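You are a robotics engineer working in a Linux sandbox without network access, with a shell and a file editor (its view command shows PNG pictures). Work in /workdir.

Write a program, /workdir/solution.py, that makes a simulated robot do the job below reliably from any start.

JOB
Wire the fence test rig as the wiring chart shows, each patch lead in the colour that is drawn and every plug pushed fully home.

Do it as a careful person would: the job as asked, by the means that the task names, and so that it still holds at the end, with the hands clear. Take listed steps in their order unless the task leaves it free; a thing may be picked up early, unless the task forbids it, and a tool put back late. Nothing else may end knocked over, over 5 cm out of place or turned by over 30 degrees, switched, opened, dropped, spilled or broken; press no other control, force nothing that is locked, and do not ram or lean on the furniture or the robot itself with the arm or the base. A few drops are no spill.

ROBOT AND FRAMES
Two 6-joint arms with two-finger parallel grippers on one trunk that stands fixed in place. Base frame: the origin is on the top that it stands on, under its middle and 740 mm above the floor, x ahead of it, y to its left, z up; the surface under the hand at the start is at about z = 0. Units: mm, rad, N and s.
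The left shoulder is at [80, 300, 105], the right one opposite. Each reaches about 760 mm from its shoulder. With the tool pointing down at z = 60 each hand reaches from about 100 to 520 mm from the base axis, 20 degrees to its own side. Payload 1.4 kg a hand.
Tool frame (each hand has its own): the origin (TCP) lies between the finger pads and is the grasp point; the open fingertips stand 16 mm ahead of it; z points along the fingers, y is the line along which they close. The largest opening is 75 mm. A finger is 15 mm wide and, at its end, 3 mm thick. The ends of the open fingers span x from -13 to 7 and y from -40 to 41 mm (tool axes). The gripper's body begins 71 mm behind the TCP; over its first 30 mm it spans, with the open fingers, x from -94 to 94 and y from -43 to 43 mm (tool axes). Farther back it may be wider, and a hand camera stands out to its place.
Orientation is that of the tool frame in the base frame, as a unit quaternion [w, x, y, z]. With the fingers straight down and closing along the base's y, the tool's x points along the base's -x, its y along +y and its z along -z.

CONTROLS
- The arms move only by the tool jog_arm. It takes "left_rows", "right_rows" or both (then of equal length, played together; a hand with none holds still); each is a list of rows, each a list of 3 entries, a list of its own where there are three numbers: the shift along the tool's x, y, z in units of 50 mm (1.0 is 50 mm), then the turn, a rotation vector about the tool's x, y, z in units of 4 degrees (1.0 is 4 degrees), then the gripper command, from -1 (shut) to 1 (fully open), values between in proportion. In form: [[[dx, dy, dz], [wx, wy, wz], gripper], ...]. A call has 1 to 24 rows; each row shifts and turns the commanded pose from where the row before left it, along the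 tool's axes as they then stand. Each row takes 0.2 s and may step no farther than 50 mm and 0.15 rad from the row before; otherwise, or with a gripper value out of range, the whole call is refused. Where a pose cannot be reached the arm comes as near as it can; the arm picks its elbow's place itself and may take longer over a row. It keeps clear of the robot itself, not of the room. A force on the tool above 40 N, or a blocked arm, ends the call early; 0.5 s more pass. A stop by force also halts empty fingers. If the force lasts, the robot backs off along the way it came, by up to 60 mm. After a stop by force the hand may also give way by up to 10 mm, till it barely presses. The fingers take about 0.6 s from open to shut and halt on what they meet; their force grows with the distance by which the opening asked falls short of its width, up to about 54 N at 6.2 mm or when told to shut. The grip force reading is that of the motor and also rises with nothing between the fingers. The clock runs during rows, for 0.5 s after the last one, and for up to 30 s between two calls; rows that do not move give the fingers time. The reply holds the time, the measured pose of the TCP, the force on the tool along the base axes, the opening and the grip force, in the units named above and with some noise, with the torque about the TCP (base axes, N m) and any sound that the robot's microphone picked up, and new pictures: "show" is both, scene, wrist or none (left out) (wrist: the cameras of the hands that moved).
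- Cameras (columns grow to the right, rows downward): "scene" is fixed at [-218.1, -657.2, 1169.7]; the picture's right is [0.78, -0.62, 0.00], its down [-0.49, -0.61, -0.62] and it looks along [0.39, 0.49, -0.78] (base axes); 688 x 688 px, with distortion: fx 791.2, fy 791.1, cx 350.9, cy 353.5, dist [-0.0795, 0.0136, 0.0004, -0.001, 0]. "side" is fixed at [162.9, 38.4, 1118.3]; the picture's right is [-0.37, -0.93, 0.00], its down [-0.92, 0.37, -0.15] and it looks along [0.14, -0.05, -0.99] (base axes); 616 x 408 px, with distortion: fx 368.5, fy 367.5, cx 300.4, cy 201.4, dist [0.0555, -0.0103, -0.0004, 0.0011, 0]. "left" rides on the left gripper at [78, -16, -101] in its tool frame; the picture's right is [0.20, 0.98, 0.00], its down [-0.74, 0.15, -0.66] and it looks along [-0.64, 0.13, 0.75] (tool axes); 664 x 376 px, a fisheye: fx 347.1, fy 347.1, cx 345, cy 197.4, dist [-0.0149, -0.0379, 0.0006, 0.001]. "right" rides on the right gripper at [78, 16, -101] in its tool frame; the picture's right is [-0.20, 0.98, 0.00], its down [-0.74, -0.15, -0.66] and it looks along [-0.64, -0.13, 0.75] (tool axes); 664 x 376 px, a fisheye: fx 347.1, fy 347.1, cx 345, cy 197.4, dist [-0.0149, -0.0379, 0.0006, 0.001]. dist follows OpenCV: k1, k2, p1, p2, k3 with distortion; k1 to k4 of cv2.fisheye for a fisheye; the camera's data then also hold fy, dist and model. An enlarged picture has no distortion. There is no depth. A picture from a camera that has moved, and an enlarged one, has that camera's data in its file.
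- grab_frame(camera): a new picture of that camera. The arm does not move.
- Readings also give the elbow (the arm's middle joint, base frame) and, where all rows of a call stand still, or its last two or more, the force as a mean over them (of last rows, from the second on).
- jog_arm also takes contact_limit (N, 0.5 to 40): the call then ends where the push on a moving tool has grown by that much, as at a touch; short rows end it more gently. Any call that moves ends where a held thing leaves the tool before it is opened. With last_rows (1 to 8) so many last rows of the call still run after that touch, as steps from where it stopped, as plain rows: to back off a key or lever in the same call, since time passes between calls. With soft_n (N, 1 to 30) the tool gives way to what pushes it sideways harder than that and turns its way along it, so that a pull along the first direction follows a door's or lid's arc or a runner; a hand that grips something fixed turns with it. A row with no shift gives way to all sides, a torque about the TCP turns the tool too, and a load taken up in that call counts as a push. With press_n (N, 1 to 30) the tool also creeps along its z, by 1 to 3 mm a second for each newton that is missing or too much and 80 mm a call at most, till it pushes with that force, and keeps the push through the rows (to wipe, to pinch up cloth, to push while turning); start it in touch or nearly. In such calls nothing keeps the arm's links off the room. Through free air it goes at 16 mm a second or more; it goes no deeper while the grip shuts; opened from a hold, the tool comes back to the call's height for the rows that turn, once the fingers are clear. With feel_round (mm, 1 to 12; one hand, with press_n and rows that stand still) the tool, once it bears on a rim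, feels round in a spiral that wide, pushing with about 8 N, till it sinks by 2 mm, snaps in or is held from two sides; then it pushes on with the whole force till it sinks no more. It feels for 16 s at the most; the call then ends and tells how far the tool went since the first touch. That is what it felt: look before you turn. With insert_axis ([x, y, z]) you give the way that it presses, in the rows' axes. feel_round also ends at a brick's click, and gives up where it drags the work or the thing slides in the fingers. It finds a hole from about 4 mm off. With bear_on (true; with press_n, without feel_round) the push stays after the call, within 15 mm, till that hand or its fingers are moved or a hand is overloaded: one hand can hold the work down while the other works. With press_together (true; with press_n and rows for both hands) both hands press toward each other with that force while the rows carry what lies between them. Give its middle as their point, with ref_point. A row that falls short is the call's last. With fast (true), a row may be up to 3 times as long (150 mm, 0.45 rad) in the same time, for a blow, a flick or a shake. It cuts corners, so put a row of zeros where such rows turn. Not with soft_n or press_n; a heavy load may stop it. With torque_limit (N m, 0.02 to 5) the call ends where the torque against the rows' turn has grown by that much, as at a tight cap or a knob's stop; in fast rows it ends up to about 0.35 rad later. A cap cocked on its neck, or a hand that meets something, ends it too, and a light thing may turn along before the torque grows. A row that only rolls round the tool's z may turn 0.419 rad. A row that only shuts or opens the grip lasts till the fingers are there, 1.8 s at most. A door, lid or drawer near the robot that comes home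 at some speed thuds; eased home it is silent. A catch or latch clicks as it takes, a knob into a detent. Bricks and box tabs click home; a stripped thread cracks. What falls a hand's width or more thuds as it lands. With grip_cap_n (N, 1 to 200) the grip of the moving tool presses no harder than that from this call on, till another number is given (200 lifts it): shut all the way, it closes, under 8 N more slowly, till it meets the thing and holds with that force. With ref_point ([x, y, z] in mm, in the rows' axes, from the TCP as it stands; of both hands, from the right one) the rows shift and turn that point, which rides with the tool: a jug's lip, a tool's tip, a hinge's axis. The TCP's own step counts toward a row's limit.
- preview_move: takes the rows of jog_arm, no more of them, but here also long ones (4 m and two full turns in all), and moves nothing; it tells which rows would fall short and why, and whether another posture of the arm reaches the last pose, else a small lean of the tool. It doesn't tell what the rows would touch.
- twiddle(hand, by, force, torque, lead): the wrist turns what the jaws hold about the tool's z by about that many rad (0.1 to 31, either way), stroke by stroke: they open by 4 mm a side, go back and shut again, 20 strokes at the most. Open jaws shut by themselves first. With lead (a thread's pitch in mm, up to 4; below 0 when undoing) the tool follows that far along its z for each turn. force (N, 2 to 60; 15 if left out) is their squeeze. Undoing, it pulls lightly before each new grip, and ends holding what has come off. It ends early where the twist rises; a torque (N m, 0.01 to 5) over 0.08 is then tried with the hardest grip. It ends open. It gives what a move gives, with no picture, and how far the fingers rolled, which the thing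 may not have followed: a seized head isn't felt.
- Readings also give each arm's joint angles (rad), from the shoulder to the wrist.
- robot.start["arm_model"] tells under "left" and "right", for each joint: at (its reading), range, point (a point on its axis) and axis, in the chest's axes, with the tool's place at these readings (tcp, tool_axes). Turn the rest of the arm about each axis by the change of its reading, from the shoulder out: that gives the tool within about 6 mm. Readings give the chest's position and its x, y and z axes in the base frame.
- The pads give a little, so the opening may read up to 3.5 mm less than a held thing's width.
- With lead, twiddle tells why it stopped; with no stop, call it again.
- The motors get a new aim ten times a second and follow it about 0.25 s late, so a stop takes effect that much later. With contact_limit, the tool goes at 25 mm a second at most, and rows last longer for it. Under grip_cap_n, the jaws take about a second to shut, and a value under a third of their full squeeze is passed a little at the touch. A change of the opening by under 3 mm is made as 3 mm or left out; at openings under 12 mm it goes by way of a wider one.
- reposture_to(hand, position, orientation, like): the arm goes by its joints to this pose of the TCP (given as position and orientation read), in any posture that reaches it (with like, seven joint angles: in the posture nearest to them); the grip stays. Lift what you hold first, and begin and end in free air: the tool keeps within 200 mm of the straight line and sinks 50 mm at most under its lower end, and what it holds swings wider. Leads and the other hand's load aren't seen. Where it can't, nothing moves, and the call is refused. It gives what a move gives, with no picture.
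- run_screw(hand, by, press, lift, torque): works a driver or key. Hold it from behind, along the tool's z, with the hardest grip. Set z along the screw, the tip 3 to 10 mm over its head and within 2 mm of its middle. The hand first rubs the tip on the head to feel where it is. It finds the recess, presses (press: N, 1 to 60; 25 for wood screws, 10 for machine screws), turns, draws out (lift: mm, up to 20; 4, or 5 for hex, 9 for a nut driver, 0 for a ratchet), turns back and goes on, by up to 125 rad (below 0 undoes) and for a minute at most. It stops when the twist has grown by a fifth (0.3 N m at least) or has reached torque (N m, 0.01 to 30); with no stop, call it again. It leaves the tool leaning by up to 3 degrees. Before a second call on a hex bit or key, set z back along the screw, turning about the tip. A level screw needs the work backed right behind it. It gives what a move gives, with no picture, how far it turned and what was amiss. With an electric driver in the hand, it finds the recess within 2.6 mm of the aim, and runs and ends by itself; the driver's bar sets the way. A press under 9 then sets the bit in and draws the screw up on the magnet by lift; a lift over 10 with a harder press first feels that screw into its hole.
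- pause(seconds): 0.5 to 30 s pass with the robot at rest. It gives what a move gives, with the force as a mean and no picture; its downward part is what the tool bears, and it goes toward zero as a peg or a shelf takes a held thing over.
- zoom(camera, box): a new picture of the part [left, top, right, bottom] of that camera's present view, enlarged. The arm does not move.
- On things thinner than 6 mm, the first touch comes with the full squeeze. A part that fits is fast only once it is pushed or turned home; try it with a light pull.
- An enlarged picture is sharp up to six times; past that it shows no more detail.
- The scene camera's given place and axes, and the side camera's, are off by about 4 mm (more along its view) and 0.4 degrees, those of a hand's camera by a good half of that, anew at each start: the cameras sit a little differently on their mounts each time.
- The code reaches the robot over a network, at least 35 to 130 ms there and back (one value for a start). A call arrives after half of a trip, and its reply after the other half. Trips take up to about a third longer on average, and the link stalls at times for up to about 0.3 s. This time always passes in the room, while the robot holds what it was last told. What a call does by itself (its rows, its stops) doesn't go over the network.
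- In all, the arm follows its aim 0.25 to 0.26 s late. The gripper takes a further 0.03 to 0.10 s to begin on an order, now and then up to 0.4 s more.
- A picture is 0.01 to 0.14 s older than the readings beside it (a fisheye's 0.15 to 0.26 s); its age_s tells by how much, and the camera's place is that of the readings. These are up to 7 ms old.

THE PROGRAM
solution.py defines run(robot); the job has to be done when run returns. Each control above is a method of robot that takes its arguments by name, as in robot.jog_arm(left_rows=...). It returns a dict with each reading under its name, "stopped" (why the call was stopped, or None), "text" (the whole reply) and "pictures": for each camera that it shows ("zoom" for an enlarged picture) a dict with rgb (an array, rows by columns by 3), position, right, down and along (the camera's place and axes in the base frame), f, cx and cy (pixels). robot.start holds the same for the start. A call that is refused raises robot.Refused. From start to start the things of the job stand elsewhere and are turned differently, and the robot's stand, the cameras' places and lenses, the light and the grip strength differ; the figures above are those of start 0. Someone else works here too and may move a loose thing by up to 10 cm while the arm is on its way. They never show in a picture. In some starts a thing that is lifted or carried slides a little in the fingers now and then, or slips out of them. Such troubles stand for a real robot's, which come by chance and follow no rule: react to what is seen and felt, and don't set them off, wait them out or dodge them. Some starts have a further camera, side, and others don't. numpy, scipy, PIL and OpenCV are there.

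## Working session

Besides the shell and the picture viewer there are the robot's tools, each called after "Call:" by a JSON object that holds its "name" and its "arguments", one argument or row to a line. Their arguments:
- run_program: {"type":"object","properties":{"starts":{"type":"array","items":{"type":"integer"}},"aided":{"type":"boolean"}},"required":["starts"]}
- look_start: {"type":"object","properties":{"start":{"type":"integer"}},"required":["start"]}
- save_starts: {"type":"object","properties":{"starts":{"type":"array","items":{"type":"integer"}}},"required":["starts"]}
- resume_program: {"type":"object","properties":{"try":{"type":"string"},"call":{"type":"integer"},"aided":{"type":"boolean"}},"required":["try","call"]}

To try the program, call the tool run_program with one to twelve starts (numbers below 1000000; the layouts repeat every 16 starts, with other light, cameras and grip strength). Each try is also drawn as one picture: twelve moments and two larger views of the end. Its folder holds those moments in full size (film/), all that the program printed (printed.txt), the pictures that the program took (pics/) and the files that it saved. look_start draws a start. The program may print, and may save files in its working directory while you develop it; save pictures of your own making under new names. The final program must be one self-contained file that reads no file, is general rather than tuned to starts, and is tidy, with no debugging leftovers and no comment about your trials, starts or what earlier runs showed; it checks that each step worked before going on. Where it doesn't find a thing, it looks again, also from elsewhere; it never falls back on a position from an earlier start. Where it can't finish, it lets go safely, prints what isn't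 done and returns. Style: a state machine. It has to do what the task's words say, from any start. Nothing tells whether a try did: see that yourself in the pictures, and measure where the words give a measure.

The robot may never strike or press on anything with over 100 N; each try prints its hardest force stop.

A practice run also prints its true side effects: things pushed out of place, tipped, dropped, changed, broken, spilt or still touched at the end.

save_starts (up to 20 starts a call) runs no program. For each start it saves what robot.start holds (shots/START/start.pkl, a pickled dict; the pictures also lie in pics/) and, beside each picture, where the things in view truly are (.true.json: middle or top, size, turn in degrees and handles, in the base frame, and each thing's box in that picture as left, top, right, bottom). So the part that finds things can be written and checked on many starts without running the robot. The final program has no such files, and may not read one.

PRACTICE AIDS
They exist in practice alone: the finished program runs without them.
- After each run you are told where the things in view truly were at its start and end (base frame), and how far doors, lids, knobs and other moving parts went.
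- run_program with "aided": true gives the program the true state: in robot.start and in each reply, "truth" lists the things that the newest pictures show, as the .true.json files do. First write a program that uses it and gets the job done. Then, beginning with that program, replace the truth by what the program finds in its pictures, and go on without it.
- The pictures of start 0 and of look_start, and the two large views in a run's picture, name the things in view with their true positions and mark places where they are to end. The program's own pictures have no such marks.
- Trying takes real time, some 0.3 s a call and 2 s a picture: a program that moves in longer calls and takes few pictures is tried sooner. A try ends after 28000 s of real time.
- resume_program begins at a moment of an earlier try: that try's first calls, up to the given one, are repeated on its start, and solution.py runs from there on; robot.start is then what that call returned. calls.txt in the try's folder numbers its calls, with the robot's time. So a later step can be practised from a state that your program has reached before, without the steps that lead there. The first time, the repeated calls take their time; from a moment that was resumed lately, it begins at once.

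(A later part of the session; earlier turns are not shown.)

```bash
cd /workdir; cat src/m3_bench.py src/m4_fit.py src/m6_leads.py
```

```text
# ---------------------------------------------------------------- the bench and the leads on it

COLOURS = ('red', 'black', 'green', 'yellow')
PLUG_RADIUS, BODY_HALF, PIN_END, RELIEF_END = 7.5, 13.5, 28.5, 21.5  # from the middle of the plug's body
REST_HEIGHT = 6.9  # of a plug's axis when it lies on the bench
CABLE_LENGTH = 353.


@dataclasses.dataclass(eq=False)
class Plug:
    """A plug's pose: the middle of its body, and axes whose first one points along the pin."""
    colour: str
    position: np.ndarray
    axes: np.ndarray
    score: float = 0.

    @property
    def heading(self):
        return math.atan2(self.axes[1, 0], self.axes[0, 0])

    def at(self, along):
        return self.position + along * self.axes[:, 0]

    def around(self, along, across):
        """A level grid of points about the plug."""
        return self.position + box_corners(along, across, (0.,)) @ turn(UP * self.heading).T

    def into(self, origin, axes):
        return Plug(self.colour, (self.position - origin) @ axes, axes.T @ self.axes, self.score)

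    def out_of(self, origin, axes):
        return Plug(self.colour, origin + axes @ self.position, axes @ self.axes, self.score)


def arm_capsules(calibration, hand, q):
    """An arm as capsules (end, end, radius): pedestal, upper arm, forearm, wrist, gripper, fingers, camera."""
    tcp, tool, _, points = calibration.links(hand, q)
    return [(points[0] * [1, 1, 0], points[1], 55.), (points[1], points[2], 50.), (points[2], points[3], 48.),
            (points[3], points[5], 55.), (points[5], tcp + tool @ [-35, 0, -70], 75.),
            (tcp + tool @ [-35, 0, -70], tcp, 45.), (tcp + tool @ [-20, 0, -115], tcp + tool @ [90, 0, -110], 35.)]


POLE = [(0 * UP, 25 * UP, 55.), (0 * UP, 1200 * UP, 22.)]  # capsules: the foot and the shaft of the robot's mast


def segment_gap(a0, a1, b0, b1):
    """Least distance between segments (broadcasts over leading axes)."""
    u, v, w = a1 - a0, b1 - b0, a0 - b0
    uu, uv, vv, uw, vw = [(p * q).sum(-1) for p, q in ((u, u), (u, v), (v, v), (u, w), (v, w))]
    s = np.clip((uv * vw - vv * uw) / np.maximum(uu * vv - uv * uv, 1e-6), 0, 1)
    t = np.clip((uv * s + vw) / np.maximum(vv, 1e-6), 0, 1)
    s = np.clip((uv * t - uw) / np.maximum(uu, 1e-6), 0, 1)
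    return np.linalg.norm(w + s[..., None] * u - t[..., None] * v, axis=-1)


def likeness(rgb):
    """How much each pixel looks like each colour of lead, from 0 to 1; rgb is 1 for the bare bench."""
    tints = colour_maps(rgb * 140.)
    maps = {colour: np.clip((tint - 0.2) / 0.6, 0, 1) for colour, tint in tints.items()}
    maps['red'] = maps['red'] * (1 - np.clip(tints['yellow'] - 0.4, 0, 1))
    maps['black'] = np.clip((0.74 - rgb.max(-1)) / 0.26, 0, 1) * (1 - np.maximum.reduce(list(maps.values())))
    return maps


class Bench:
    """The bench from above at 1 mm a cell, pieced together from views; the robot is at the bottom."""
    FAR, LEFT, SHAPE, HEIGHT = 730., 688., (672, 1408), 5.
    COARSE = 16

    def __init__(self, calibration, filled):
        self.calibration, self.filled = calibration, filled
        self.rgb = np.ones(self.SHAPE + (3,), np.float32)
        self.quality = np.zeros(self.SHAPE, np.float32)
        self.maps, self.sighted = likeness(self.rgb), []
        depth, along = calibration.rig.to_rig(self.grid(self.COARSE))[..., 0], calibration.rig.along(self.grid(self.COARSE))
        self.interest = np.where((depth > -250) & (depth < 0) & (along > -160) & (along < 830), 1., 0.4 * (depth < 70))

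    @classmethod
    def cell(cls, points):
        return np.stack([cls.LEFT - points[..., 1], cls.FAR - points[..., 0]], -1)

    @classmethod
    def grid(cls, step=1):
        rows, columns = np.mgrid[:cls.SHAPE[0] // step, :cls.SHAPE[1] // step] * step + (step - 1) / 2
        return np.stack([cls.FAR - rows, cls.LEFT - columns, np.full(rows.shape, cls.HEIGHT)], -1)

    def in_zone(self, points):
        """Whether points lie on the bench, before the boxes or beside them."""
        depth, along = self.calibration.rig.to_rig(points)[..., 0], self.calibration.rig.along(points)
        return (along > -BENCH[1, 1]) & (along < -BENCH[0, 1]) & (depth < np.where((along < -30) | (along > 715), BENCH[1, 0], -2))

    def out_of_sight(self, view, points):
        """Whether a box, a seated plug or an arm stands between a view and these points."""
        rig = self.calibration.rig
        blocked = sample(view.hidden_by_hand(0.012).astype(np.float32), view.pixels(points), 1.) > 0
        origin = rig.to_rig(view.origin)
        rays = rig.to_rig(points) - origin + 1e-9
        for low, high in obstacles(self.filled):
            near, far = (low - 2 - origin) / rays, (high + 2 - origin) / rays
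            blocked |= np.minimum(near, far).max(-1) < np.minimum(np.maximum(near, far).min(-1), 1.)
        for hand in HANDS:
            capsules = arm_capsules(self.calibration, hand, view.postures[hand])
            foot = capsules[0][0]
            blocked |= (np.abs(points - foot)[..., :2] < [48, 112]).all(-1)
            for a, b, radius in capsules[:3] + POLE[:1] if hand == view.hand else capsules:
                blocked |= segment_gap(view.origin, points, a, b) < radius
        return blocked

    def worth(self, view, step):
        """How well a view shows each cell of a coarser grid: 0 where hidden, more for near and steep."""
        points = self.grid(step)
        rays = points - view.origin
        distance = np.linalg.norm(rays, axis=-1)
        steepness = -rays[..., 2] / distance
        shown = (steepness > 0.45) & view.shows(points, 4) & self.in_zone(points)
        shown[shown] = ~self.out_of_sight(view, points[shown])
        return np.where(shown, steepness ** 2 * 300. / distance, 0.).astype(np.float32)

    def add(self, view):
        """Takes in a view: its plugs, and its pixels where they are the best so far."""
        quality = cv2.resize(self.worth(view, 4), self.SHAPE[::-1], interpolation=cv2.INTER_NEAREST)
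        valid = cv2.erode((quality > 0).astype(np.uint8), np.ones((3, 3), np.uint8))
        if valid.sum() < 5000:
            return
        rgb = sample(view.rgb, view.pixels(self.grid()))
        rgb /= np.median(rgb[valid > 0], 0)
        grey = cv2.resize(rgb.min(-1) * valid, None, fx=0.25, fy=0.25, interpolation=cv2.INTER_AREA)
        light = cv2.morphologyEx(grey, cv2.MORPH_CLOSE, np.ones((11, 11), np.uint8))
        light = blur(light, 1.5) / np.maximum(blur((light > 0).astype(np.float32), 1.5), 0.01)
        rgb /= np.maximum(cv2.resize(light, self.SHAPE[::-1]), 0.45)[..., None]
        rgb[valid == 0] = 1.
        inside = np.minimum(cv2.distanceTransform(valid, cv2.DIST_L2, 3), 25.) / 25.
        quality = blur(quality, 3.) * inside
        for colour, image in likeness(rgb).items():
            for plug in self.detect(colour, image):
                whole = (sample(valid, self.cell(plug.around(np.arange(-27, 14, 4), (-4, 0, 4)))) > 0).mean() > 0.85
                if whole and unit(view.origin - plug.position)[2] > 0.58:
                    self.sighted.append((float(sample(quality, self.cell(plug.position))), plug))
        better = quality > self.quality
        self.rgb[better], self.quality[better] = rgb[better], quality[better]
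        self.maps = likeness(self.rgb)

    def forget(self, shape=None, margin=0.):
        """Drops what is known of the bench round a shape, or of all of it."""
        def stale(points):
            return np.full(points.shape[:-1], True) if shape is None else beyond(points, shape) < margin

        cells = cv2.resize(stale(self.grid(4)).astype(np.uint8), self.SHAPE[::-1], interpolation=cv2.INTER_NEAREST) > 0
        self.rgb[cells], self.quality[cells] = 1., 0.
        self.sighted = [(quality, plug) for quality, plug in self.sighted if not stale(plug.position)]
        self.maps = likeness(self.rgb)

    def expect(self, shape):
        """Marks a shape as worth a close look."""
        self.interest[beyond(self.grid(self.COARSE), shape) < 45] = 1.

    def value(self, colour, points):
        return sample(self.maps[colour], self.cell(points))

    def clutter(self, points):
        """1 where a lead lies, 0 on the bare bench, in between where unseen."""
        unseen = sample(self.quality, self.cell(points)) == 0
        return np.maximum.reduce([self.value(colour, points) for colour in COLOURS] + [0.4 * unseen])

    @classmethod
    def detect(cls, colour, image):
        """The plugs in a map of one colour."""
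        parts = [(box_corners(np.arange(-11, 12, 2), (-5, -2.5, 0, 2.5, 5)), 1.),  # body
                 (box_corners(np.arange(-28, -15, 2), (-1.5, 0, 1.5)), 0.35),  # strain relief and cable
                 (box_corners(np.arange(-10, 11, 4), (-12, 12)), -0.3),  # beside the body
                 (box_corners((-21, -19, 19, 21), (-7, 7)), -0.3),  # off its corners
                 (box_corners((19, 21, 23, 26, 29, 32, 35), (-3, 0, 3)), -0.25)]  # round the bare pin
        thick = cv2.distanceTransform((blur(image, 1.) > 0.5).astype(np.uint8), cv2.DIST_L2, 5)
        rows, columns = np.nonzero((thick[::2, ::2] > 4.2) & (cv2.dilate(thick, np.ones((31, 31)))[::2, ::2] < 17))
        if not len(rows):
            return []
        places = np.stack([cls.FAR - 2. * rows, cls.LEFT - 2. * columns], 1)
        headings = np.radians(np.arange(0, 360, 7.5))
        spin = np.array([turn(UP * heading)[:2, :2].T for heading in headings])

        def rate(at):
            return sum(weight * sample(image, cls.cell(at[:, None, None] + part @ spin)).mean(-1)
                       for part, weight in parts)

        scores = np.vstack([rate(places[k:k + 200]) for k in range(0, len(places), 200)])
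        found = []
        while scores.max() > 0.8 and len(found) < 16:
            index, way = np.unravel_index(scores.argmax(), scores.shape)
            near = (np.linalg.norm(places - places[index], axis=1) < 5)[:, None] & (
                np.abs(wrap(headings - headings[way])) < 0.3)
            weights = np.exp((scores - scores.max()) / 0.02) * near
            heading = np.angle((weights.sum(0) * np.exp(1j * headings)).sum())
            middle = weights.sum(1) @ places / weights.sum()
            found.append(Plug(colour, np.r_[middle, REST_HEIGHT], turn(UP * heading), float(scores.max())))
            local = (places - middle) @ spin[way].T
            scores[(np.abs(local[:, 0]) < 24) & (np.abs(local[:, 1]) < 11)] = 0
        return found

    def plugs(self, colour):
        """The loose plugs of one colour, each as its best view showed it."""
        found = []
        for quality, plug in sorted(self.sighted, key=lambda entry: -entry[1].score - 0.3 * entry[0]):
            outdone = quality < 0.65 * sample(self.quality, self.cell(plug.position)) and plug.score < 1.2
            if plug.colour == colour and not outdone and not any(
                    (np.abs((plug.position - other.position) @ other.axes)[:2] < [25, 13]).all() for other in found):
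                found.append(plug)
        return found

    def trace(self, colour, start, heading, goals, step=5., beam=400):
        """Follows a cable from a point. Gives (cost, path) or None for each goal: (point, heading, looseness)."""
        others = np.maximum.reduce([self.maps[c] for c in COLOURS if c != colour])
        width = cv2.distanceTransform((self.maps[colour] > 0.5).astype(np.uint8), cv2.DIST_L2, 3)
        price = 1 - np.clip(blur(self.maps[colour], 1.) * 1.25, 0, 1) + 0.04 * np.clip(width - 4, 0, 5)
        price = np.minimum(price, 1 - 0.65 * cv2.dilate(others, np.ones((3, 3))))
        price = np.where(self.quality > 0, price, 0.3).astype(np.float32) * 2.5
        bends = np.radians([-24, -16, -10, -5, 0, 5, 10, 16, 24])
        paths, angle, bend = np.array(start, float)[None, None, :2], np.array([heading]), np.zeros(1)
        cost, results = np.zeros(1), [None] * len(goals)
        for count in range(1, int(1.2 * CABLE_LENGTH / step)):
            parent, choice = np.divmod(np.arange(len(cost) * len(bends)), len(bends))
            angle, smooth = angle[parent] + bends[choice], bend[parent]
            move = step * np.stack([np.cos(angle), np.sin(angle)], 1)
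            ends = paths[parent, -1] + move
            cost = (cost[parent] + 2. * bends[choice] ** 2 + 4. * (bends[choice] - smooth) ** 2
                    + (sample(price, self.cell(ends), 1.) + sample(price, self.cell(ends - move / 2), 1.)) / 2)
            order = np.argsort(cost)
            state = np.round(np.c_[ends / 3., angle / 0.2]).astype(np.int64)[order] @ [1 << 24, 1 << 12, 1]
            keep = order[np.sort(np.unique(state, return_index=True)[1])[:beam]]
            paths = np.concatenate([paths[parent[keep]], ends[keep, None]], 1)
            angle, cost, bend = angle[keep], cost[keep], (0.6 * smooth + 0.4 * bends[choice])[keep]
            for index, (point, arrival, looseness) in enumerate(goals):
                gap = np.linalg.norm(paths[:, -1] - point[:2], axis=1) / looseness
                misses = (gap / 4) ** 2 + (wrap(angle - arrival) / 0.4) ** 2 / looseness
                total = cost + misses + ((count * step - CABLE_LENGTH) / 22) ** 2 / looseness
                best = total.argmin()
                if gap[best] < 14 and (results[index] is None or total[best] < results[index][0]):
                    results[index] = (float(total[best]), paths[best])
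        return results


# ---------------------------------------------------------------- a plug seen from close by

def plug_edges(eye):
    """Points on the edges that show from an eye point (plug frame): places, directions and weights."""
    def ring(along, radius, count):
        angles = (np.arange(count) + 0.5) * 2 * math.pi / count
        return np.stack([np.full(count, along), radius * np.cos(angles), radius * np.sin(angles)], 1)

    corners = ring(0., PLUG_RADIUS, 8)
    lit = unit(corners + np.roll(corners, 1, 0)) @ eye > REST_HEIGHT  # facet k lies before corner k
    lines = []
    for end in (-BODY_HALF, BODY_HALF):
        rim, end_lit = ring(end, PLUG_RADIUS - 0.1, 8), eye[0] / end > 1
        lines += [(rim[k - 1], rim[k], 4, 1.) for k in range(8) if lit[k] or end_lit]
    lines += [(corners[k] - [BODY_HALF, 0, 0], corners[k] + [BODY_HALF, 0, 0], 6, 1. if lit[k] != lit[k - 7] else 0.6)
              for k in range(8) if lit[k] or lit[k - 7]]
    if eye[0] < -BODY_HALF:
        foot = ring(-BODY_HALF, 4.1, 12)
        lines += [(foot[k - 1], foot[k], 1, 0.8) for k in range(12) if foot[k] @ eye > -1.5 * np.linalg.norm(eye[1:])]
    places = [a + (b - a) * (k + 0.5) / count for a, b, count, _ in lines for k in range(count)]
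    directions = [unit(b - a) for a, b, count, _ in lines for _ in range(count)]
    return np.array(places), np.array(directions), np.array([w for _, _, count, w in lines for _ in range(count)])


def picture_edges(view, scale):
    """Edge pixels and their unit normals; scale is the picture's pixels per mm."""
    smooth = np.log(blur(view.rgb, max(1., 0.12 * scale)) + 25.)
    dx, dy = cv2.Sobel(smooth, cv2.CV_32F, 1, 0), cv2.Sobel(smooth, cv2.CV_32F, 0, 1)
    strength = np.hypot(dx, dy)
    channel = strength.argmax(-1)[..., None]
    dx, dy = np.take_along_axis(dx, channel, -1)[..., 0], np.take_along_axis(dy, channel, -1)[..., 0]
    gain = 100. / max(np.median(strength.max(-1)), 0.004)
    dx16, dy16 = [np.clip(d * gain, -2e4, 2e4).astype(np.int16) for d in (dx, dy)]
    rows, columns = np.nonzero(cv2.Canny(dx16, dy16, 170, 330, L2gradient=True))
    return np.stack([columns, rows], 1).astype(float), unit(np.stack([dx[rows, columns], dy[rows, columns]], 1))


def fit_plug(view, guess, spread, tries=120):
    """Fits the plug's shape to an enlarged picture.

    `spread` is the doubt about the guess, in its own axes: three shifts, then three turns.
    The result's score is the share of its edges that the picture bears out.
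    """
    scale = view.focal[0] / np.linalg.norm(guess.position - view.origin)
    places, directions, weights = plug_edges((view.origin - guess.position) @ guess.axes)
    pixels = view.pixels(guess.position + places @ guess.axes.T)
    shown = sample(view.hidden_by_hand(0.).astype(np.float32), pixels, 1.) < 0.5
    edges, normals = picture_edges(view, scale)
    if shown.sum() < 25 or len(edges) < 50:
        return Plug(guess.colour, guess.position, guess.axes, 0.)
    places, directions, weights = places[shown], directions[shown], weights[shown] / weights[shown].sum()

    def keys(at, normal):
        x, y = normal[..., 0], normal[..., 1]
        return np.concatenate([at / scale, 1.6 * np.stack([x * x - y * y, 2 * x * y], -1)], -1)

    tree, spread = cKDTree(keys(edges, normals)), np.asarray(spread, float)
    to_camera, offset = view.axes.T @ guess.axes, (guess.position - view.origin) @ view.axes
    poses = np.random.default_rng(0).normal(size=(tries, 6)) * spread * np.linspace(0., 1.3, tries)[:, None]
    for reach in (2.5, 2., 1.5, 1.2, 0.9, 0.7, 0.5, 0.4, 0.3, 0.25, 0.25, 0.25):
        turns = Rotation.from_rotvec(poses[:, 3:]).as_matrix().transpose(0, 2, 1)
        arms = places @ turns
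        local = (arms + poses[:, None, :3]) @ to_camera.T + offset
        flat = local[..., :2] / local[..., 2:]
        along = directions @ turns @ to_camera.T
        normal = unit(along[..., :2] - flat * along[..., 2:])[..., ::-1] * [1., -1.]
        at = flat * view.focal + view.centre
        distance, nearest = tree.query(keys(at, normal), distance_upper_bound=2 * reach + 0.8)
        residual = ((at - edges[np.minimum(nearest, len(edges) - 1)]) * normal).sum(-1) / scale
        support = np.where(np.isfinite(distance), np.exp(-0.5 * (residual / reach) ** 2), 0.) * weights
        slope = np.concatenate([normal, -(normal * flat).sum(-1, keepdims=True)], -1) @ to_camera
        slope = slope * view.focal[0] / scale / local[..., 2:]
        jac = np.concatenate([slope, np.cross(arms, slope)], -1)
        weighted = (jac * support[..., None]).transpose(0, 2, 1) * 30. / reach ** 2
        merit = support.sum(1) - 0.008 * ((poses / spread) ** 2).sum(1)
        poses = poses - np.linalg.solve(weighted @ jac + np.diag(spread ** -2.),
                                        weighted @ residual[..., None] + (poses / spread ** 2)[..., None])[..., 0]
    best = merit.argmax()
    return Plug(guess.colour, guess.position + guess.axes @ poses[best, :3], guess.axes @ turn(poses[best, 3:]),
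                float(support[best].sum()))


def shows_colour(view, plug):
    """Whether the picture has the plug's colour where its body is."""
    rgb = sample(view.rgb, view.pixels(plug.position + box_corners(np.arange(-10, 11, 2), (-3, 0, 3), (0, 3))))
    tints = {colour: np.median(tint) for colour, tint in colour_maps(rgb).items()}
    if max(tints.values()) > 0.3:
        return max(tints, key=tints.get) == plug.colour
    return plug.colour == 'black' and np.median(rgb) < 0.8 * np.percentile(view.rgb.min(-1), 85)


def socket_shift(view, rig, names, plug):
    """How far these sockets' rims show from where they are expected, behind a held plug."""
    corners = view.pixels(plug.position + box_corners((-BODY_HALF, BODY_HALF), (-7, 7), (-7, 7)) @ plug.axes.T)
    hidden = view.hidden_by_hand(0.).astype(np.uint8)
    cv2.fillConvexPoly(hidden, cv2.convexHull(np.nan_to_num(corners).astype(np.int32)), 1)
    shift = np.zeros(2)
    for reach, tolerance in ((3.5, 0.5), (1., 0.25)):
        spokes, offsets = map(np.concatenate, zip(*[rim_points(view, rig, name, shift, reach, hidden) for name in names]))
        if len(offsets) < 14:
            return 0 * UP
        change, inliers = fit_rim(spokes, offsets, tolerance, False)
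        shift = shift + change[:2]
    firm = np.linalg.eigvalsh(spokes[inliers].T @ spokes[inliers])[0] > 1.5
    return rig.axes @ np.r_[0., shift] if firm and inliers.sum() >= 14 else 0 * UP


# ---------------------------------------------------------------- pairing the plugs

@dataclasses.dataclass(eq=False)
class Lead:
    """Each end is a loose Plug or a socket's name; the cable turns anticlockwise from the first to the second."""
    colour: str
    ends: list
    path: np.ndarray = None

    @property
    def loose(self):
        return [k for k, end in enumerate(self.ends) if isinstance(end, Plug)]

    @property
    def outline(self):
        """Points along the cable and the loose plugs."""
        parts = [self.ends[k].around(np.arange(-RELIEF_END, PIN_END + 1, 5), (-3, 3)) for k in self.loose]
        if self.path is None:
            return np.vstack(parts + [self.ends[k].around(np.arange(-150, -25, 5), (0,)) for k in self.loose])
        return np.vstack(parts + [np.c_[self.path, np.zeros(len(self.path))]])


HALF_LOOP = np.array([  # half of a lead at rest, from its pin's tip on; measured from between the two plugs
    (28., 25.), (0., 25.), (-25., 26.), (-55., 28.), (-85., 31.), (-115., 34.), (-145., 32.), (-170., 22.), (-183., 7.)])
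LOOP = np.c_[np.vstack([HALF_LOOP, HALF_LOOP[::-1] * [1, -1]]), np.full(2 * len(HALF_LOOP), REST_HEIGHT)]


def resting(colour, middle, heading):
    """A lead that lies as its cable wants to: a U with the plugs side by side."""
    axes = turn(UP * heading)
    points = middle * [1, 1, 0] + LOOP @ axes.T
    return Lead(colour, [Plug(colour, points[k], axes) for k in (1, -2)], points[2:-2, :2])


def end_point(rig, end):
    """Where the cable leaves a loose plug, or the plug in a socket."""
    return end.at(-RELIEF_END) if isinstance(end, Plug) else rig.socket(end) - 35 * rig.axes[:, 0]


def pairings(bench, colour, plugs, known, all_seen):
    """Ways to join two ends by a cable, as (cost, Lead): by tracing it, or as they were joined before."""
    rig, options = bench.calibration.rig, []
    started = [lead for lead in known if len(lead.loose) == 1]
    anchors = [lead.ends[1 - lead.loose[0]] for lead in started]
    for index, plug in enumerate(plugs):
        others = plugs[index + 1:]
        goals = [(end_point(rig, other), other.heading, 1.) for other in others]
        goals += [(end_point(rig, name) + 12 * rig.axes[:, 0], rig.heading, 4.) for name in anchors]
        traces = bench.trace(colour, end_point(rig, plug), plug.heading + math.pi, goals) if goals else []
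        for other, trace in zip(others, traces):
            cost, path = trace or (99., None)
            steps = np.diff(path, axis=0) if trace else np.ones((2, 2))
            clockwise = wrap(np.diff(np.arctan2(steps[:, 1], steps[:, 0]))).sum() < 0
            options.append((cost, Lead(colour, [other, plug] if clockwise else [plug, other], path)))
            for lead, ends in itertools.product(known, ([plug, other], [other, plug])):
                if len(lead.loose) == 2:
                    moved = sum(((a.position - b.position) ** 2).sum() for a, b in zip(ends, lead.ends))
                    options.append((6. + moved / 15. ** 2, Lead(colour, ends, path if cost < 25 else lead.path)))
        for lead, name, trace in zip(started, anchors, traces[len(others):]):
            cost, path = trace or (99., None)
            moved = ((plug.position - lead.ends[lead.loose[0]].position) ** 2).sum()
            within = np.linalg.norm(end_point(rig, plug) - end_point(rig, name)) < CABLE_LENGTH + 10
            ends = [plug if isinstance(end, Plug) else end for end in lead.ends]
            options.append((min(cost, 6. + moved / 15. ** 2, 18. + cost / 50 if within and all_seen else 99.),
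                            Lead(colour, ends, path if cost < 40 else None)))
    return options


def find_leads(bench, colour, known):
    """The leads of one colour that still have a loose end."""
    wires = [wire for wire in CHART if wire[2] == colour]
    missing = sum(name not in bench.filled for wire in wires for name in wire[:2])
    untouched = sum(not set(wire) & set(bench.filled) for wire in wires)
    plugs = sorted(bench.plugs(colour), key=lambda plug: -plug.score)[:missing + 2] if missing else []
    options = pairings(bench, colour, plugs, [lead for lead in known if lead.colour == colour], len(plugs) == missing)
    options = [(22. - cost - 10 * sum(max(0., 1.1 - lead.ends[k].score) for k in lead.loose), lead)
               for cost, lead in options]

    def best(rest, room):
        if not rest:
            return 0., []
        gain, lead = rest[0]
        left = room - (len(lead.loose) == 2)
        more, leads = best([option for option in rest[1:] if not set(option[1].ends) & set(lead.ends)], left)
        return max((gain + more if left >= 0 else -1., [lead] + leads), best(rest[1:], room), key=lambda way: way[0])

    return best([option for option in options if option[0] > 0], untouched)[1]
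```

```bash
cd /workdir; cat src/m5_arms.py; cat dev/dbg.py dev/mk.sh dev/n.sh dev/tops.py dev/ps.py dev/rp.py dev/ed.py
```

```text
# ---------------------------------------------------------------- moving the arms

WIDE_OPEN = 75.


class Blocked(Exception):
    """A move was stopped."""


class NoWay(Blocked):
    """There is no clear way for a move."""


class Arm:
    """One arm, steered by its joints so that sag, friction and a wanted push can be allowed for."""
    FRICTION = np.array([4., 11., 7., 10., 8., 6.]) / 1000  # how far each joint trails its aim
    STIFFNESS = np.array([80., 80., 80., 11.5, 11.5, 11.5]) * 1000  # N mm / rad
    SWING = np.array([5., 5., -6., 8., 7., 8.]) / 1000

    def __init__(self, cell, hand):
        self.cell, self.hand, self.chain = cell, hand, cell.calibration.chains[hand]
        self.side = 1 if hand == 'left' else -1
        self.aim, self.friction, self.lean = self.joints, self.FRICTION.copy(), np.zeros(6)
        self.opening, self.held, self.parked = WIDE_OPEN, None, False

    @property
    def joints(self):
        return read_joints(self.cell.reply, self.hand, self.chain)

    @property
    def pose(self):
        return self.cell.calibration.tool_pose(self.hand, self.joints)

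    @property
    def width(self):
        return self.cell.reply[self.hand + '_gripper_width']

    def joints_for(self, position, rot):
        return self.cell.calibration.joints_for(self.hand, position, rot, self.joints)[0]

    def play(self, steps):
        """Plays rows of (shift, turn). Returns whether they ran to their end."""
        grip, self.parked = 2 * self.opening / WIDE_OPEN - 1, False
        rows = [[(shift / 50).tolist(), (np.degrees(spin) / 4).tolist(), grip] for shift, spin in steps]
        for first in range(0, len(rows), 24):
            reply = self.cell.note(self.cell.robot.jog_arm(**{self.hand + '_rows': rows[first:first + 24]}))
            if reply['stopped'] or 'out of reach' in reply['text']:
                self.aim = self.joints
                return False
        return True

    def send(self, commands):
        """Aims the joints at these angles, one set a row."""
        steps = []
        for command in commands:
            (position, rot), (start, now) = self.chain.pose(command), self.chain.pose(self.aim)
            spin = turn_vector(now.T @ rot)
            count = math.ceil(max(np.linalg.norm(position - start) / 49., np.linalg.norm(spin) / 0.147, 0.5))
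            steps += [((position - start) / count @ now @ turn(spin * k / count), spin / count) for k in range(count)]
            self.aim = command
        return self.play(steps)

    def push_offset(self, q, force):
        """What to add to the joints' aim for the held plug's pin to push that hard into the rig."""
        jac = self.chain.jacobian(q, self.held.at(PIN_END))[:3]
        return jac.T @ (self.cell.calibration.rig.axes[:, 0] - 0.08 * UP) * force / self.STIFFNESS

    def glide(self, path, forces=None):
        """Runs through joint positions, one a row, leading each joint by its friction."""
        last, commands = self.joints, []
        for k, q in enumerate(path):
            self.lean, last = np.clip(self.lean + (q - last) / 0.0003, -1, 1), q
            push = 0. if forces is None else self.push_offset(q, forces[k])
            commands.append(q + self.friction * self.lean + push)
        if not self.send(commands):
            raise Blocked('the %s arm was stopped' % self.hand)

    def slide(self, position, rot, rows, rest=1):
        """A short move to a pose of the tool."""
        start, goal = self.joints, self.joints_for(position, rot)
        self.glide([start + (goal - start) * min(1., (k + 1) / rows) for k in range(rows + rest)])

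    def settle(self, position, rot):
        """Comes to a pose from both sides, which tells the sag and the friction there."""
        goal, misses = self.joints_for(position, rot), []
        for swing in (self.SWING, -self.SWING):
            self.glide([goal + swing * share for share in (0.6, 1., 0.6, 0.25, 0., 0.)])
            misses.append(self.joints - goal)
        self.aim = self.aim + (misses[0] + misses[1]) / 2
        self.friction = np.clip(self.friction + 0.7 * (misses[0] - misses[1]) / 2 * np.sign(self.SWING),
                                0.4 * self.FRICTION, 1.8 * self.FRICTION)

    def grip(self, opening):
        """Moves the fingers alone."""
        self.opening = opening
        self.play([(0 * UP, 0 * UP)] * 2)


class Cell:
    """The robot with what is known of its surroundings: clear poses, clear ways and pictures."""
    DETOURS = [(74., 0.), (74., 90.), (110., 120.), (140., 170.), (170., 220.)]  # least height, distance from the rig

    def __init__(self, robot):
        self.robot, self.reply, self.heard, self.pops = robot, robot.start, '', 0
        self.calibration, self.filled = Calibration(robot.start), []
        self.arms = {hand: Arm(self, hand) for hand in HANDS}
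        self.clouds, self.rests = {}, {}
        for hand, arm in self.arms.items():
            spot = arm.chain.points[0] * [1, 1, 0] + 215 * level(0.75 * arm.side) + 135 * UP
            self.rests[hand] = arm.chain.solve(spot, tool_axes(0.75 * arm.side, 0.1), arm.chain.home)[0]

    def note(self, reply):
        sound = str(reply.get('heard') or '')
        self.reply, self.heard, self.pops = reply, self.heard + sound, self.pops + ('pop' in sound)
        return reply

    def clearance(self, hand, q, opening, held=None):
        """The hand's least distance from the rig, the robot and (the fingers aside) the bench."""
        if round(opening) not in self.clouds:
            self.clouds[round(opening)] = hand_cloud(round(opening))
        cloud, (tcp, tool) = self.clouds[round(opening)], self.calibration.tool_pose(hand, q)
        if held is not None:
            cloud = np.vstack([cloud, held.at(PIN_END), held.at(BODY_HALF)])
        points, other = tcp + cloud @ tool.T, HANDS[1 - HANDS.index(hand)]
        gaps, own = [points[cloud[:, 2] < -40, 2].min()], arm_capsules(self.calibration, hand, q)
        fixed = POLE + arm_capsules(self.calibration, other, self.rests[other])
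        for a, b, radius in fixed + own[:2]:
            if segment_gap(tcp, tcp, a, b) < 230 + radius:
                gaps.append(segment_gap(points, points, a, b).min() - radius)
        gaps += [segment_gap(a, b, *POLE[1][:2]) - radius - POLE[1][2] for a, b, radius in own[2:4]]
        if self.calibration.rig is not None:
            local, blocks = self.calibration.rig.to_rig(points), obstacles(self.filled)
            blocks = blocks[((blocks[:, 0] < local.max(0) + 60) & (blocks[:, 1] > local.min(0) - 60)).all(1)]
            gaps += [np.linalg.norm(np.maximum(np.maximum(low - local, local - high), 0), axis=1).min()
                     for low, high in blocks]
        return min(gaps)

    def reach(self, hand, position, rot, opening, clear):
        """Joint readings for a pose that is within reach and that clear; or None."""
        chain = self.calibration.chains[hand]
        guess, offset = chain.home.copy(), position - 120 * rot[:, 2] - chain.points[0]
        guess[0] = math.atan2(offset[1], offset[0]) * chain.axes[0, 2]
        q, margin = self.calibration.joints_for(hand, position, rot, guess)
        return q if margin > 0.06 and self.clearance(hand, q, opening) >= clear else None

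    def _near(self, hand, position, like):
        """Joints that bring the tool to a position, or near it, turned as it is at `like`."""
        limits = self.calibration.chains[hand].limits
        q, margin = self.calibration.joints_for(hand, position, self.calibration.tool_pose(hand, like)[1], like)
        return np.clip(like if margin == -1. else q, limits[:, 0] + 0.04, limits[:, 1] - 0.04)

    def _leg(self, hand, start, goal, pace, bow):
        """Joint positions along a line, eased in and out; it bows from straight (0) to round the shoulder (1)."""
        (a, first), (b, second) = self.calibration.tool_pose(hand, start), self.calibration.tool_pose(hand, goal)
        turning = max(np.linalg.norm(turn_vector(first.T @ second)), np.abs(goal - start).max())
        count = math.ceil(1.4 * max(np.linalg.norm(b - a) / pace, turning / 0.14) - 0.05)
        path = []
        for k in range(1, count):
            share = k / count - 0.4 * math.sin(2 * math.pi * k / count) / (2 * math.pi)
            like, straight = start + (goal - start) * share, a + (b - a) * share
            bulge = (self.calibration.tool_pose(hand, like)[0] - straight) * [bow, bow, 0.]
            path.append(self._near(hand, straight + bulge, like))
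        return path + [goal] * (count > 0)

    def _way(self, arm, goal, height, distance, bow):
        """A path that rises to a height and keeps a distance from the rig before it crosses over."""
        rig, vias = self.calibration.rig, []
        for q in (arm.joints, goal):
            raised = np.maximum(self.calibration.tool_pose(arm.hand, q)[0], [-1e4, -1e4, height])
            back = 0 * UP if rig is None else rig.axes[:, 0] * max(0., rig.to_rig(raised)[0] + distance)
            vias.append([q, self._near(arm.hand, raised, q), self._near(arm.hand, raised - back, q)])
        stops, pace = vias[0] + vias[1][::-1], 45. if arm.held is None else 32.
        return [q for a, b in zip(stops, stops[1:]) for q in self._leg(arm.hand, a, b, pace, bow)] + [goal] * 2

    def travel(self, arm, goal, opening=None):
        """Takes an arm to joint readings by a clear way, after the other one has made room."""
        other = self.arms[HANDS[1 - HANDS.index(arm.hand)]]
        if not other.parked:
            self.park(other)
        self._go(arm, goal, arm.opening if opening is None else opening)

    def park(self, arm):
        self._go(arm, self.rests[arm.hand], arm.opening)
        arm.parked = True

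    def _go(self, arm, goal, opening):
        span = max(opening, arm.width)

        def rate(q):
            return self.calibration.tool_pose(arm.hand, q)[0], self.clearance(arm.hand, q, span, arm.held)

        ends, ways = [rate(arm.joints), rate(goal)], []
        for (height, distance), bow in itertools.product(self.DETOURS, (0., 0.8)):
            path = self._way(arm, goal, height, distance, bow)
            checks = [rate(q) for q in path + [(a + b) / 2 for a, b in zip(path, path[1:])]]
            spare = min(clear - min([14.] + [room + 0.2 * np.linalg.norm(place - end) for end, room in ends])
                        for place, clear in checks)
            ways.append((spare - 0.3 * len(ways), min(clear for _, clear in checks), path))
            if spare > -2.:
                break
        _, least, path = max(ways, key=lambda way: way[0])
        if least < min([0.] + [room for _, room in ends]) - 1.:
            raise NoWay('no clear way for the %s arm' % arm.hand)
        arm.opening = opening
        arm.glide(path)
        if np.abs(arm.joints - goal).max() > 0.014:
            arm.aim = arm.aim + arm.joints - goal

    def imagine(self, hand, q, opening):
        """The view that a hand's camera would have at these joint readings; its pixels are not to be used."""
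        return self.calibration.place(View(self.robot.start['pictures'][hand], hand, {**self.rests, hand: q}, opening))

    def look(self, arm, points=None):
        """A picture from the arm's camera, enlarged to these points if any."""
        if points is None:
            picture = self.robot.grab_frame(camera=arm.hand)['pictures'][arm.hand]
        else:
            whole = self.imagine(arm.hand, arm.joints, arm.width)
            size = np.array(whole.rgb.shape[1::-1], float)
            pixels = np.clip(np.where(np.isnan(whole.pixels(points)), size / 2, whole.pixels(points)), 0, size)
            half = np.clip(np.ptp(pixels, axis=0).max() / 2, 56., size[1] / 2)
            middle = np.clip((pixels.min(0) + pixels.max(0)) / 2, half, size - half)
            picture = self.robot.zoom(camera=arm.hand, box=np.r_[middle - half, middle + half].tolist())['pictures']['zoom']
        postures = {hand: each.joints for hand, each in self.arms.items()}
        return self.calibration.place(View(picture, arm.hand, postures, arm.width))


# ======== development harness (not part of the final program)
import pickle, time, traceback, os
np.set_printoptions(precision=1, suppress=True, linewidth=200)
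LOG, NOTES, SNAPS = [], [], []
STOP_AFTER = 99
def say(*a):
    NOTES.append('[%d] ' % len(LOG) + ' '.join(str(x) for x in a))
_print = print
def print(*a):
    say('PRINT', *a); _print('[%d]' % len(LOG), *a)
def pack(rep):
    return dict(rep, pictures={k: dict(p, rgb=cv2.imencode('.png', np.asarray(p['rgb'], np.uint8), [cv2.IMWRITE_PNG_COMPRESSION, 1])[1].tobytes()) for k, p in (rep.get('pictures') or {}).items()})
def unpack(rep):
    return dict(rep, pictures={k: dict(p, rgb=cv2.imdecode(np.frombuffer(p['rgb'], np.uint8), 1) if isinstance(p['rgb'], bytes) else p['rgb']) for k, p in (rep.get('pictures') or {}).items()})
class Rec:
    def __init__(s, robot, replay=()):
        s.r = robot; s.Refused = robot.Refused; s.replay = list(replay); s.start = robot.start
    def __getattr__(s, name):
        def call(**kw):
            rep = unpack(s.replay.pop(0)[2]) if s.replay else getattr(s.r, name)(**kw)
            LOG.append((name, kw, pack(rep)))
            if rep.get('stopped') or 'out of reach' in rep['text']: say('STOP', rep.get('stopped'), [k + str(v) for k, v in rep.items() if 'reach' in k])
            if rep.get('heard'): say('heard', rep['heard'])
            return rep
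        return call
def top_image(job):
    b = job.bench; im = np.clip(b.rgb[..., ::-1] * 150, 0, 255).astype(np.uint8).copy(); im[b.quality == 0] = (70, 30, 70)
    P = lambda p: tuple(int(round(x)) for x in Bench.cell(np.asarray(p)[:2]))
    for n in SOCKETS: cv2.circle(im, P(job.rig.socket(n)), 5, (255, 255, 255), -1 if n in job.cell.filled else 1)
    for l in job.leads:
        for p in (l.path if l.path is not None else [])[::2]: cv2.circle(im, P(p), 1, (255, 255, 255), -1)
        for k in l.loose: cv2.putText(im, 'LR'[k], P(l.ends[k].at(34)), 0, 0.4, (255, 255, 255), 1)
    for c in COLOURS:
        for p in b.plugs(c): cv2.arrowedLine(im, P(p.position), P(p.at(28)), (255, 255, 0), 1)
    m = job.move
    if m: cv2.arrowedLine(im, P(m.plug.position), P(job.rig.socket(m.socket) if m.spot is None else m.spot.position), (0, 255, 255), 1, tipLength=0.05)
    if m and m.landing: cv2.polylines(im, [np.array([P(p) for p in m.landing.path])], False, (0, 255, 255), 1)
    cv2.putText(im, 'move %d call %d' % (job.moves, len(LOG)), (5, 20), 0, 0.6, (255, 255, 255), 1)
    return im
def draw_fit(v, p):
    im = np.clip(v.rgb[..., ::-1], 0, 255).astype(np.uint8).copy()
    pl, _, _ = plug_edges((v.origin - p.position) @ p.axes)
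    for x in v.pixels(p.position + pl @ p.axes.T):
        if np.isfinite(x).all(): cv2.circle(im, (int(x[0] * 16), int(x[1] * 16)), 28, (255, 255, 0), -1, cv2.LINE_AA, 4)
    im = im[::-1, ::-1].copy(); cv2.putText(im, '%d %s %.2f' % (len(LOG), CUR[0], p.score), (5, 30), 0, 1.0, (0, 255, 255), 2)
    return im
CUR = ['']
def wrapf(owner, name, after):
    f = owner[name] if isinstance(owner, dict) else getattr(owner, name)
    def g(*a, **k):
        r = f(*a, **k); after(r, *a, **k); return r
    if isinstance(owner, dict): owner[name] = g
    else: setattr(owner, name, g)
def _fit(p, v, g, *a, **k):
    say('  fit %.2f' % p.score, p.colour, p.position, 'moved', (p.position - g.position) @ g.axes, np.degrees(turn_vector(g.axes.T @ p.axes)), 'in hand', (p.position - v.tcp) @ v.tool @ tool_axes(0, PLUGGING_TILT).T)
    cv2.imwrite('fit_%04d.jpg' % len(LOG), draw_fit(v, p))
wrapf(globals(), 'fit_plug', _fit)
wrapf(globals(), 'socket_shift', lambda r, *a: say('  ring', r))
wrapf(Arm, 'settle', lambda r, s, p, rot: say('  settle err', s.pose[0] - p, 'fric', s.friction * 1000))
wrapf(Arm, 'slide', lambda r, s, p, rot, *a: say('  slide err', s.pose[0] - p, np.degrees(turn_vector(s.pose[1] @ rot.T)), 'tipz %.1f' % (s.pose[0] + s.pose[1] @ FINGERTIP)[2]))
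wrapf(Arm, 'grip', lambda r, s, o: say('  grip', o, s.width, s.cell.reply[s.hand + '_grip_force']))
wrapf(Job, 'push', lambda r, s, *a: say('  push', a[0], s.tip(), s.cell.reply.get(s.arm.hand + '_mean force')))
def _state(name):
    f = getattr(Job, name)
    def g(s):
        CUR[0] = name; t0 = time.process_time(); n0 = len(LOG)
        if name == 'survey' and s.moves >= STOP_AFTER: f(s); s.move = None; cv2.imwrite('top_end.jpg', top_image(s)); return State.FINISH
        r = f(s); extra = ''
        if name == 'choose':
            m = s.move if r in (State.INSPECT, State.TUG) else None; s.move, keep = m, s.move
            cv2.imwrite('top_%04d.jpg' % len(LOG), top_image(s)); s.move = keep
            if m: extra = 'MOVE %d: %s %s end %d u=%.0f hd=%.0f -> %s %s' % (s.moves, m.grip.hand, m.lead.colour, m.end, s.rig.along(m.plug.position), np.degrees(m.plug.heading), m.socket, '' if m.spot is None else '%s u=%.0f d=%.0f hd=%.0f tilt %.1f %s' % ('RELAY' if m.flight else 'TUG' if m.piece else 'shift', s.rig.along(m.spot.position), -s.rig.to_rig(m.spot.position)[0], np.degrees(m.spot.heading), m.grip.tilt, m.grip.backward))
        if name in ('calibrate', 'finish') and s.calibration.rig:
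            for h in HANDS:
                a = s.calibration.values[s.calibration._part(h)]; say('  ', h, np.degrees(a[:6]), np.degrees(a[6:9]), a[9:12], np.degrees(a[12:15]), a[15:])
            extra = str(s.calibration.values[-3:] * [1, 1, 57.3]) + ' tips %d posts %d sightings %s' % (len(s.calibration.fingertips), len(s.posts), [len(x[0]) for x in s.calibration.sightings.values()])
        if name in ('aim', 'seek') and s.arm.held is not None and s.hole is not None: extra = 'tip %s' % s.tip()
        say(name, '->', r.name, 't=%.0f cpu=%.1f calls=%d' % (s.cell.reply['time'], time.process_time() - t0, len(LOG) - n0), extra)
        return r
    setattr(Job, name, g)
for _s in State:
    if _s is not State.DONE: _state(_s.name.lower())
REPLAY = None
def run(robot):
    t0 = time.time(); replay = []; start = robot.start
    if REPLAY:
        old = pickle.load(open('/workdir/runs/%s/log.pkl' % REPLAY[0], 'rb')); start = old[0]; replay = old[1][:REPLAY[1]]
    rec = Rec(robot, replay); rec.start = start
    try:
        job = Job(rec); job.run()
    except Exception:
        print(traceback.format_exc()[-1500:])
    finally:
        say('real %.0f s' % (time.time() - t0))
        open('notes.txt', 'w').write('\n'.join(NOTES) + '\n')
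        pickle.dump((start, LOG), open('log.pkl', 'wb'))
#!/bin/bash
# usage: mk.sh [python statements appended]
cd /workdir; cat src/m*.py dev/dbg.py > solution.py; for a in "$@"; do echo "$a" >> solution.py; done; python -m py_compile solution.py && wc -l solution.py
#!/bin/bash
# brief notes
grep -h "MOVE\|PRINT\|STOP\|real \|press ->\|seek -> AIM\|aim -> [ALR]\|release -> P" /workdir/runs/$1/notes.txt | grep -v "press -> RELEASE" | sed 's/choose -> INSPECT //; s/cpu=[0-9.]* calls=[0-9]* //; s/; the commanded pose is now the measured one//' | grep -v "out of reach\|survey: the" | cut -c1-150
import sys,glob,cv2,numpy as np
run=sys.argv[1]; a,b=int(sys.argv[2]),int(sys.argv[3]); x0,x1=(int(sys.argv[4]),int(sys.argv[5])) if len(sys.argv)>4 else (100,1250)
fs=[f for f in sorted(glob.glob('/workdir/runs/%s/top_*.jpg'%run)) if f[-8:-4].isdigit() and a<=int(f[-8:-4])<=b]
ims=[]
for f in fs:
    im=cv2.imread(f); t=im[5:28,:190].copy(); im=im[60:470,x0:x1].copy(); im[:23,:190]=t; ims.append(im)
n=max(1,1800//(x1-x0))
while len(ims)%n: ims.append(ims[0]*0)
cv2.imwrite('/workdir/v/a.jpg',np.vstack([np.hstack(ims[i:i+n]) for i in range(0,len(ims),n)]),[cv2.IMWRITE_JPEG_QUALITY,90]); print(len(fs))
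"""planner dry run with ideal outcomes"""
exec(open('/workdir/dev/t.py').read())
TINT={'red':(1.5,.25,.25),'black':(.3,.3,.3),'green':(.3,.95,.4),'yellow':(1.7,1.4,.15)}
def setup(s):
    class R: start=pickle.load(open('/workdir/shots/%d/start.pkl'%s,'rb'))
    d=pickle.load(open('/workdir/dev/first%d.pkl'%s,'rb')); cell=Cell(R); cal=cell.calibration; cal.values[-3:]=d['values'][-3:]; cal.rig=Rig(*d['values'][-3:])
    b=Bench(cal,cell.filled); h,w=d['quality'].shape; o=(slice(160,None),slice(32,32+1344)) if h==512 else (slice(None),)*2
    b.rgb[o]=d['rgb']; b.quality[o]=d['quality']; b.maps=likeness(b.rgb); b.sighted=[(q,Plug(c,p,a,sc)) for q,c,p,a,sc in d['sighted']]
    return cell,b,Planner(cell,b)
P=lambda p: tuple(int(round(x)) for x in Bench.cell(np.asarray(p)[:2]))
def draw(b,rig,stack):
    b.rgb[:]=1; b.quality[:]=1
    for l in stack:
        cv2.polylines(b.rgb,[np.array([P(p) for p in l.path])],False,TINT[l.colour],4)
        for k in l.loose: cv2.fillConvexPoly(b.rgb,np.array([P(p) for p in l.ends[k].around((-13,13),(-7,7))[[0,1,3,2]]]),TINT[l.colour])
    b.maps=likeness(b.rgb)
def image(b,rig,txt):
    im=np.clip(b.rgb[...,::-1]*150,0,255).astype(np.uint8).copy()
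    for lo,hi in BOXES: cv2.polylines(im,[np.array([P(p) for p in rig.to_base(box_corners((lo[0],hi[0]),(lo[1],hi[1]),(0,)))[[0,1,3,2]]])],True,(255,255,255),2)
    cv2.polylines(im,[np.array([P(p) for p in rig.to_base(box_corners((-540,330),(-935,265),(0,)))[[0,1,3,2]]])],True,(0,0,0),2)
    for y in (300,-300): cv2.circle(im,P((80,y)),45,(0,0,0),2)
    cv2.putText(im,txt,(300,40),0,1.3,(255,255,255),2); return im
def dry(s,noise=0.,seed=0):
    rng=np.random.default_rng(seed)
    cell,b,pl=setup(s); rig=cell.calibration.rig
    leads=[l for c in COLOURS for l in find_leads(b,c,[])]
    name={l:'%s%d'%(l.colour[0].upper() if l.colour!='black' else 'K',rig.along(l.ends[0].position)+25) for l in leads}
    cov={l:pl.covers(l,leads) for l in leads}
    print('start',s,'covers',{name[l]:{name.get(o):len(p) for o,p in c.items()} for l,c in cov.items() if c})
    stack=sorted(leads,key=lambda l:-sum(map(len,cov[l].values()))); out=[]; ims=[]; t0=time.process_time(); n=0
    while len(cell.filled)<16 and n<45:
        n+=1; m=pl.choose([l for l in stack if l.loose])
        if m is None: out.append('NONE'); ims.append(image(b,rig,'none')); break
        l=m.lead
        if m.socket:
            wire=next(w for w in CHART if m.socket in w)
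            if len(l.loose)==2:
                l.ends=pl.aftermath(l,m.end,wire).ends; o=l.ends[1-m.end]; a,c=end_point(rig,m.socket),o.at(-21.)
                t=np.linspace(0,1,60)[:,None]; l.path=((1-t)**3*c+3*(1-t)**2*t*o.at(-150.)+3*(1-t)*t*t*(a-190*rig.axes[:,0])+t**3*a)[:,:2]
                out.append('%s>W%d'%(name[l],CHART.index(wire)+1))
            else: l.ends[m.end]=m.socket; l.path=arch(rig,wire)[:,:2]
            cell.filled.append(m.socket); pl.laid.clear()
        elif m.flight:
            mid=(m.landing.ends[0].position+m.landing.ends[1].position)/2
            new=resting(l.colour,mid+rng.normal(size=3)*noise,m.spot.heading+rng.normal()*noise/70)
            l.ends=new.ends; l.path=np.linspace(new.path[:-1],new.path[1:],6,endpoint=False).transpose(1,0,2).reshape(-1,2); pl.laid.append(l.ends[0].position)
            out.append('[%s %s u%.0f d%.0f h%.0f]'%(name[l],m.grip.hand[0],rig.along(mid),-rig.to_rig(mid)[0],math.degrees(m.spot.heading-rig.heading)))
        else: l.ends[m.end]=Plug(l.colour,m.spot.position,m.spot.axes); out.append('(shift %s)'%name[l]); pl.laid.append(m.spot.position)
        stack.remove(l); stack.append(l); draw(b,rig,stack)
        if m.flight: ims.append(image(b,rig,'%d: %s'%(s,out[-1])))
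    print('  ',n,'moves cpu %.0f:'%(time.process_time()-t0),' '.join(out)); return ims
if __name__=='__main__':
    ims=[]
    for s in sys.argv[2:]: ims+=dry(int(s),float(sys.argv[1]))
    sheet([cv2.resize(i,None,fx=0.42,fy=0.42,interpolation=cv2.INTER_AREA) for i in ims[:18]],3,'/workdir/v/a%s.jpg'%sys.argv[2])
"""offline replay: job = replay('015_start7', n) runs the try's own solution.py on its log up to call n"""
import sys,pickle,time,numpy as np,os
class End(Exception): pass
class Dead:
    class Refused(Exception): pass
    start=None
    def __getattr__(s,n):
        def f(**k): raise End((n,k))
        return f
def replay(run,n,src=None,quiet=True):
    G=sys.modules['__main__'].__dict__
    code=open(src or '/workdir/runs/%s/solution.py'%run).read()
    os.makedirs('/tmp/rp',exist_ok=True); os.chdir('/tmp/rp')
    exec(compile(code,'sol','exec'),G)
    st,L=pickle.load(open('/workdir/runs/%s/log.pkl'%run,'rb'))
    rec=G['Rec'](Dead(),L[:n]); rec.start=st
    job=G['Job'](rec); G['job']=job
    if 'hook' in G: G['hook']()
    try: job.run()
    except End as e: pass
    os.chdir('/workdir')
    return job
def sub(path, old, new, count=1):
    p='/workdir/src/'+path if '/' not in path else path
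    s=open(p).read()
    assert s.count(old)>=1, ('missing', path, old[:70])
    assert count==0 or s.count(old)==count, ('ambiguous', path, old[:70], s.count(old))
    open(p,'w').write(s.replace(old,new))
def between(path, a, b, new):
    p='/workdir/src/'+path if '/' not in path else path
    s=open(p).read(); assert s.count(a)==1, ('start', a, s.count(a)); i=s.index(a); j=s.index(b,i+len(a)) if b else len(s)
    open(p,'w').write(s[:i]+new+s[j:])
```

```bash
cd /workdir; grep -h "real " runs/017_start*/notes.txt; ls -la --time-style=full-iso runs/017_start*/notes.txt | awk '{print $7,$9}'; ls runs; ls -la --time-style=full-iso runs/017_start0 | head -8; du -sh runs; df -h /workdir | tail -1
```

```text
[457] real 1421 s
[796] real 3160 s
[476] real 1572 s
[790] real 3116 s
[614] real 1835 s
[637] real 2116 s
[613] real 2053 s
[398] real 1317 s
05:36:39.989407558 runs/017_start0/notes.txt
06:05:44.305957760 runs/017_start1/notes.txt
05:38:39.961064096 runs/017_start11/notes.txt
06:04:23.844910430 runs/017_start2/notes.txt
05:43:35.542696109 runs/017_start3/notes.txt
05:48:20.487612346 runs/017_start4/notes.txt
05:46:40.597460490 runs/017_start5/notes.txt
05:34:24.616541334 runs/017_start7/notes.txt
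002_start0
003_start0
004_start0
005_start0
006_start0
007_start11
007_start13
007_start3
007_start7
008_start0
009_start0
010_start0
011_start0
012_start0
013_start0
014_start0
015_start0
015_start11
015_start3
015_start7
016_start0
017_start0
017_start1
017_start11
017_start2
017_start3
017_start4
017_start5
017_start7
018_start2
total 65616
drwxr-xr-x  4 agent agent     4096 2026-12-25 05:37:18.768276618 +0000 .
drwxr-xr-x 32 agent agent     4096 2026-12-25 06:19:44.064162311 +0000 ..
-rw-r--r--  1 agent agent     9081 1970-01-01 00:00:00.000000000 +0000 calls.txt
drwxr-xr-x  2 agent agent     4096 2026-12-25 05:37:18.716276620 +0000 film
-rw-r--r--  1 agent agent  1207211 1970-01-01 00:00:00.000000000 +0000 film.png
-rw-r--r--  1 agent agent    87343 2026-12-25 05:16:49.523269382 +0000 fit_0075.jpg
-rw-r--r--  1 agent agent    95054 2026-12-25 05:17:09.343706021 +0000 fit_0082.jpg
2.2G	runs
/dev/vda        252G  3.8G   78G   5% /
```

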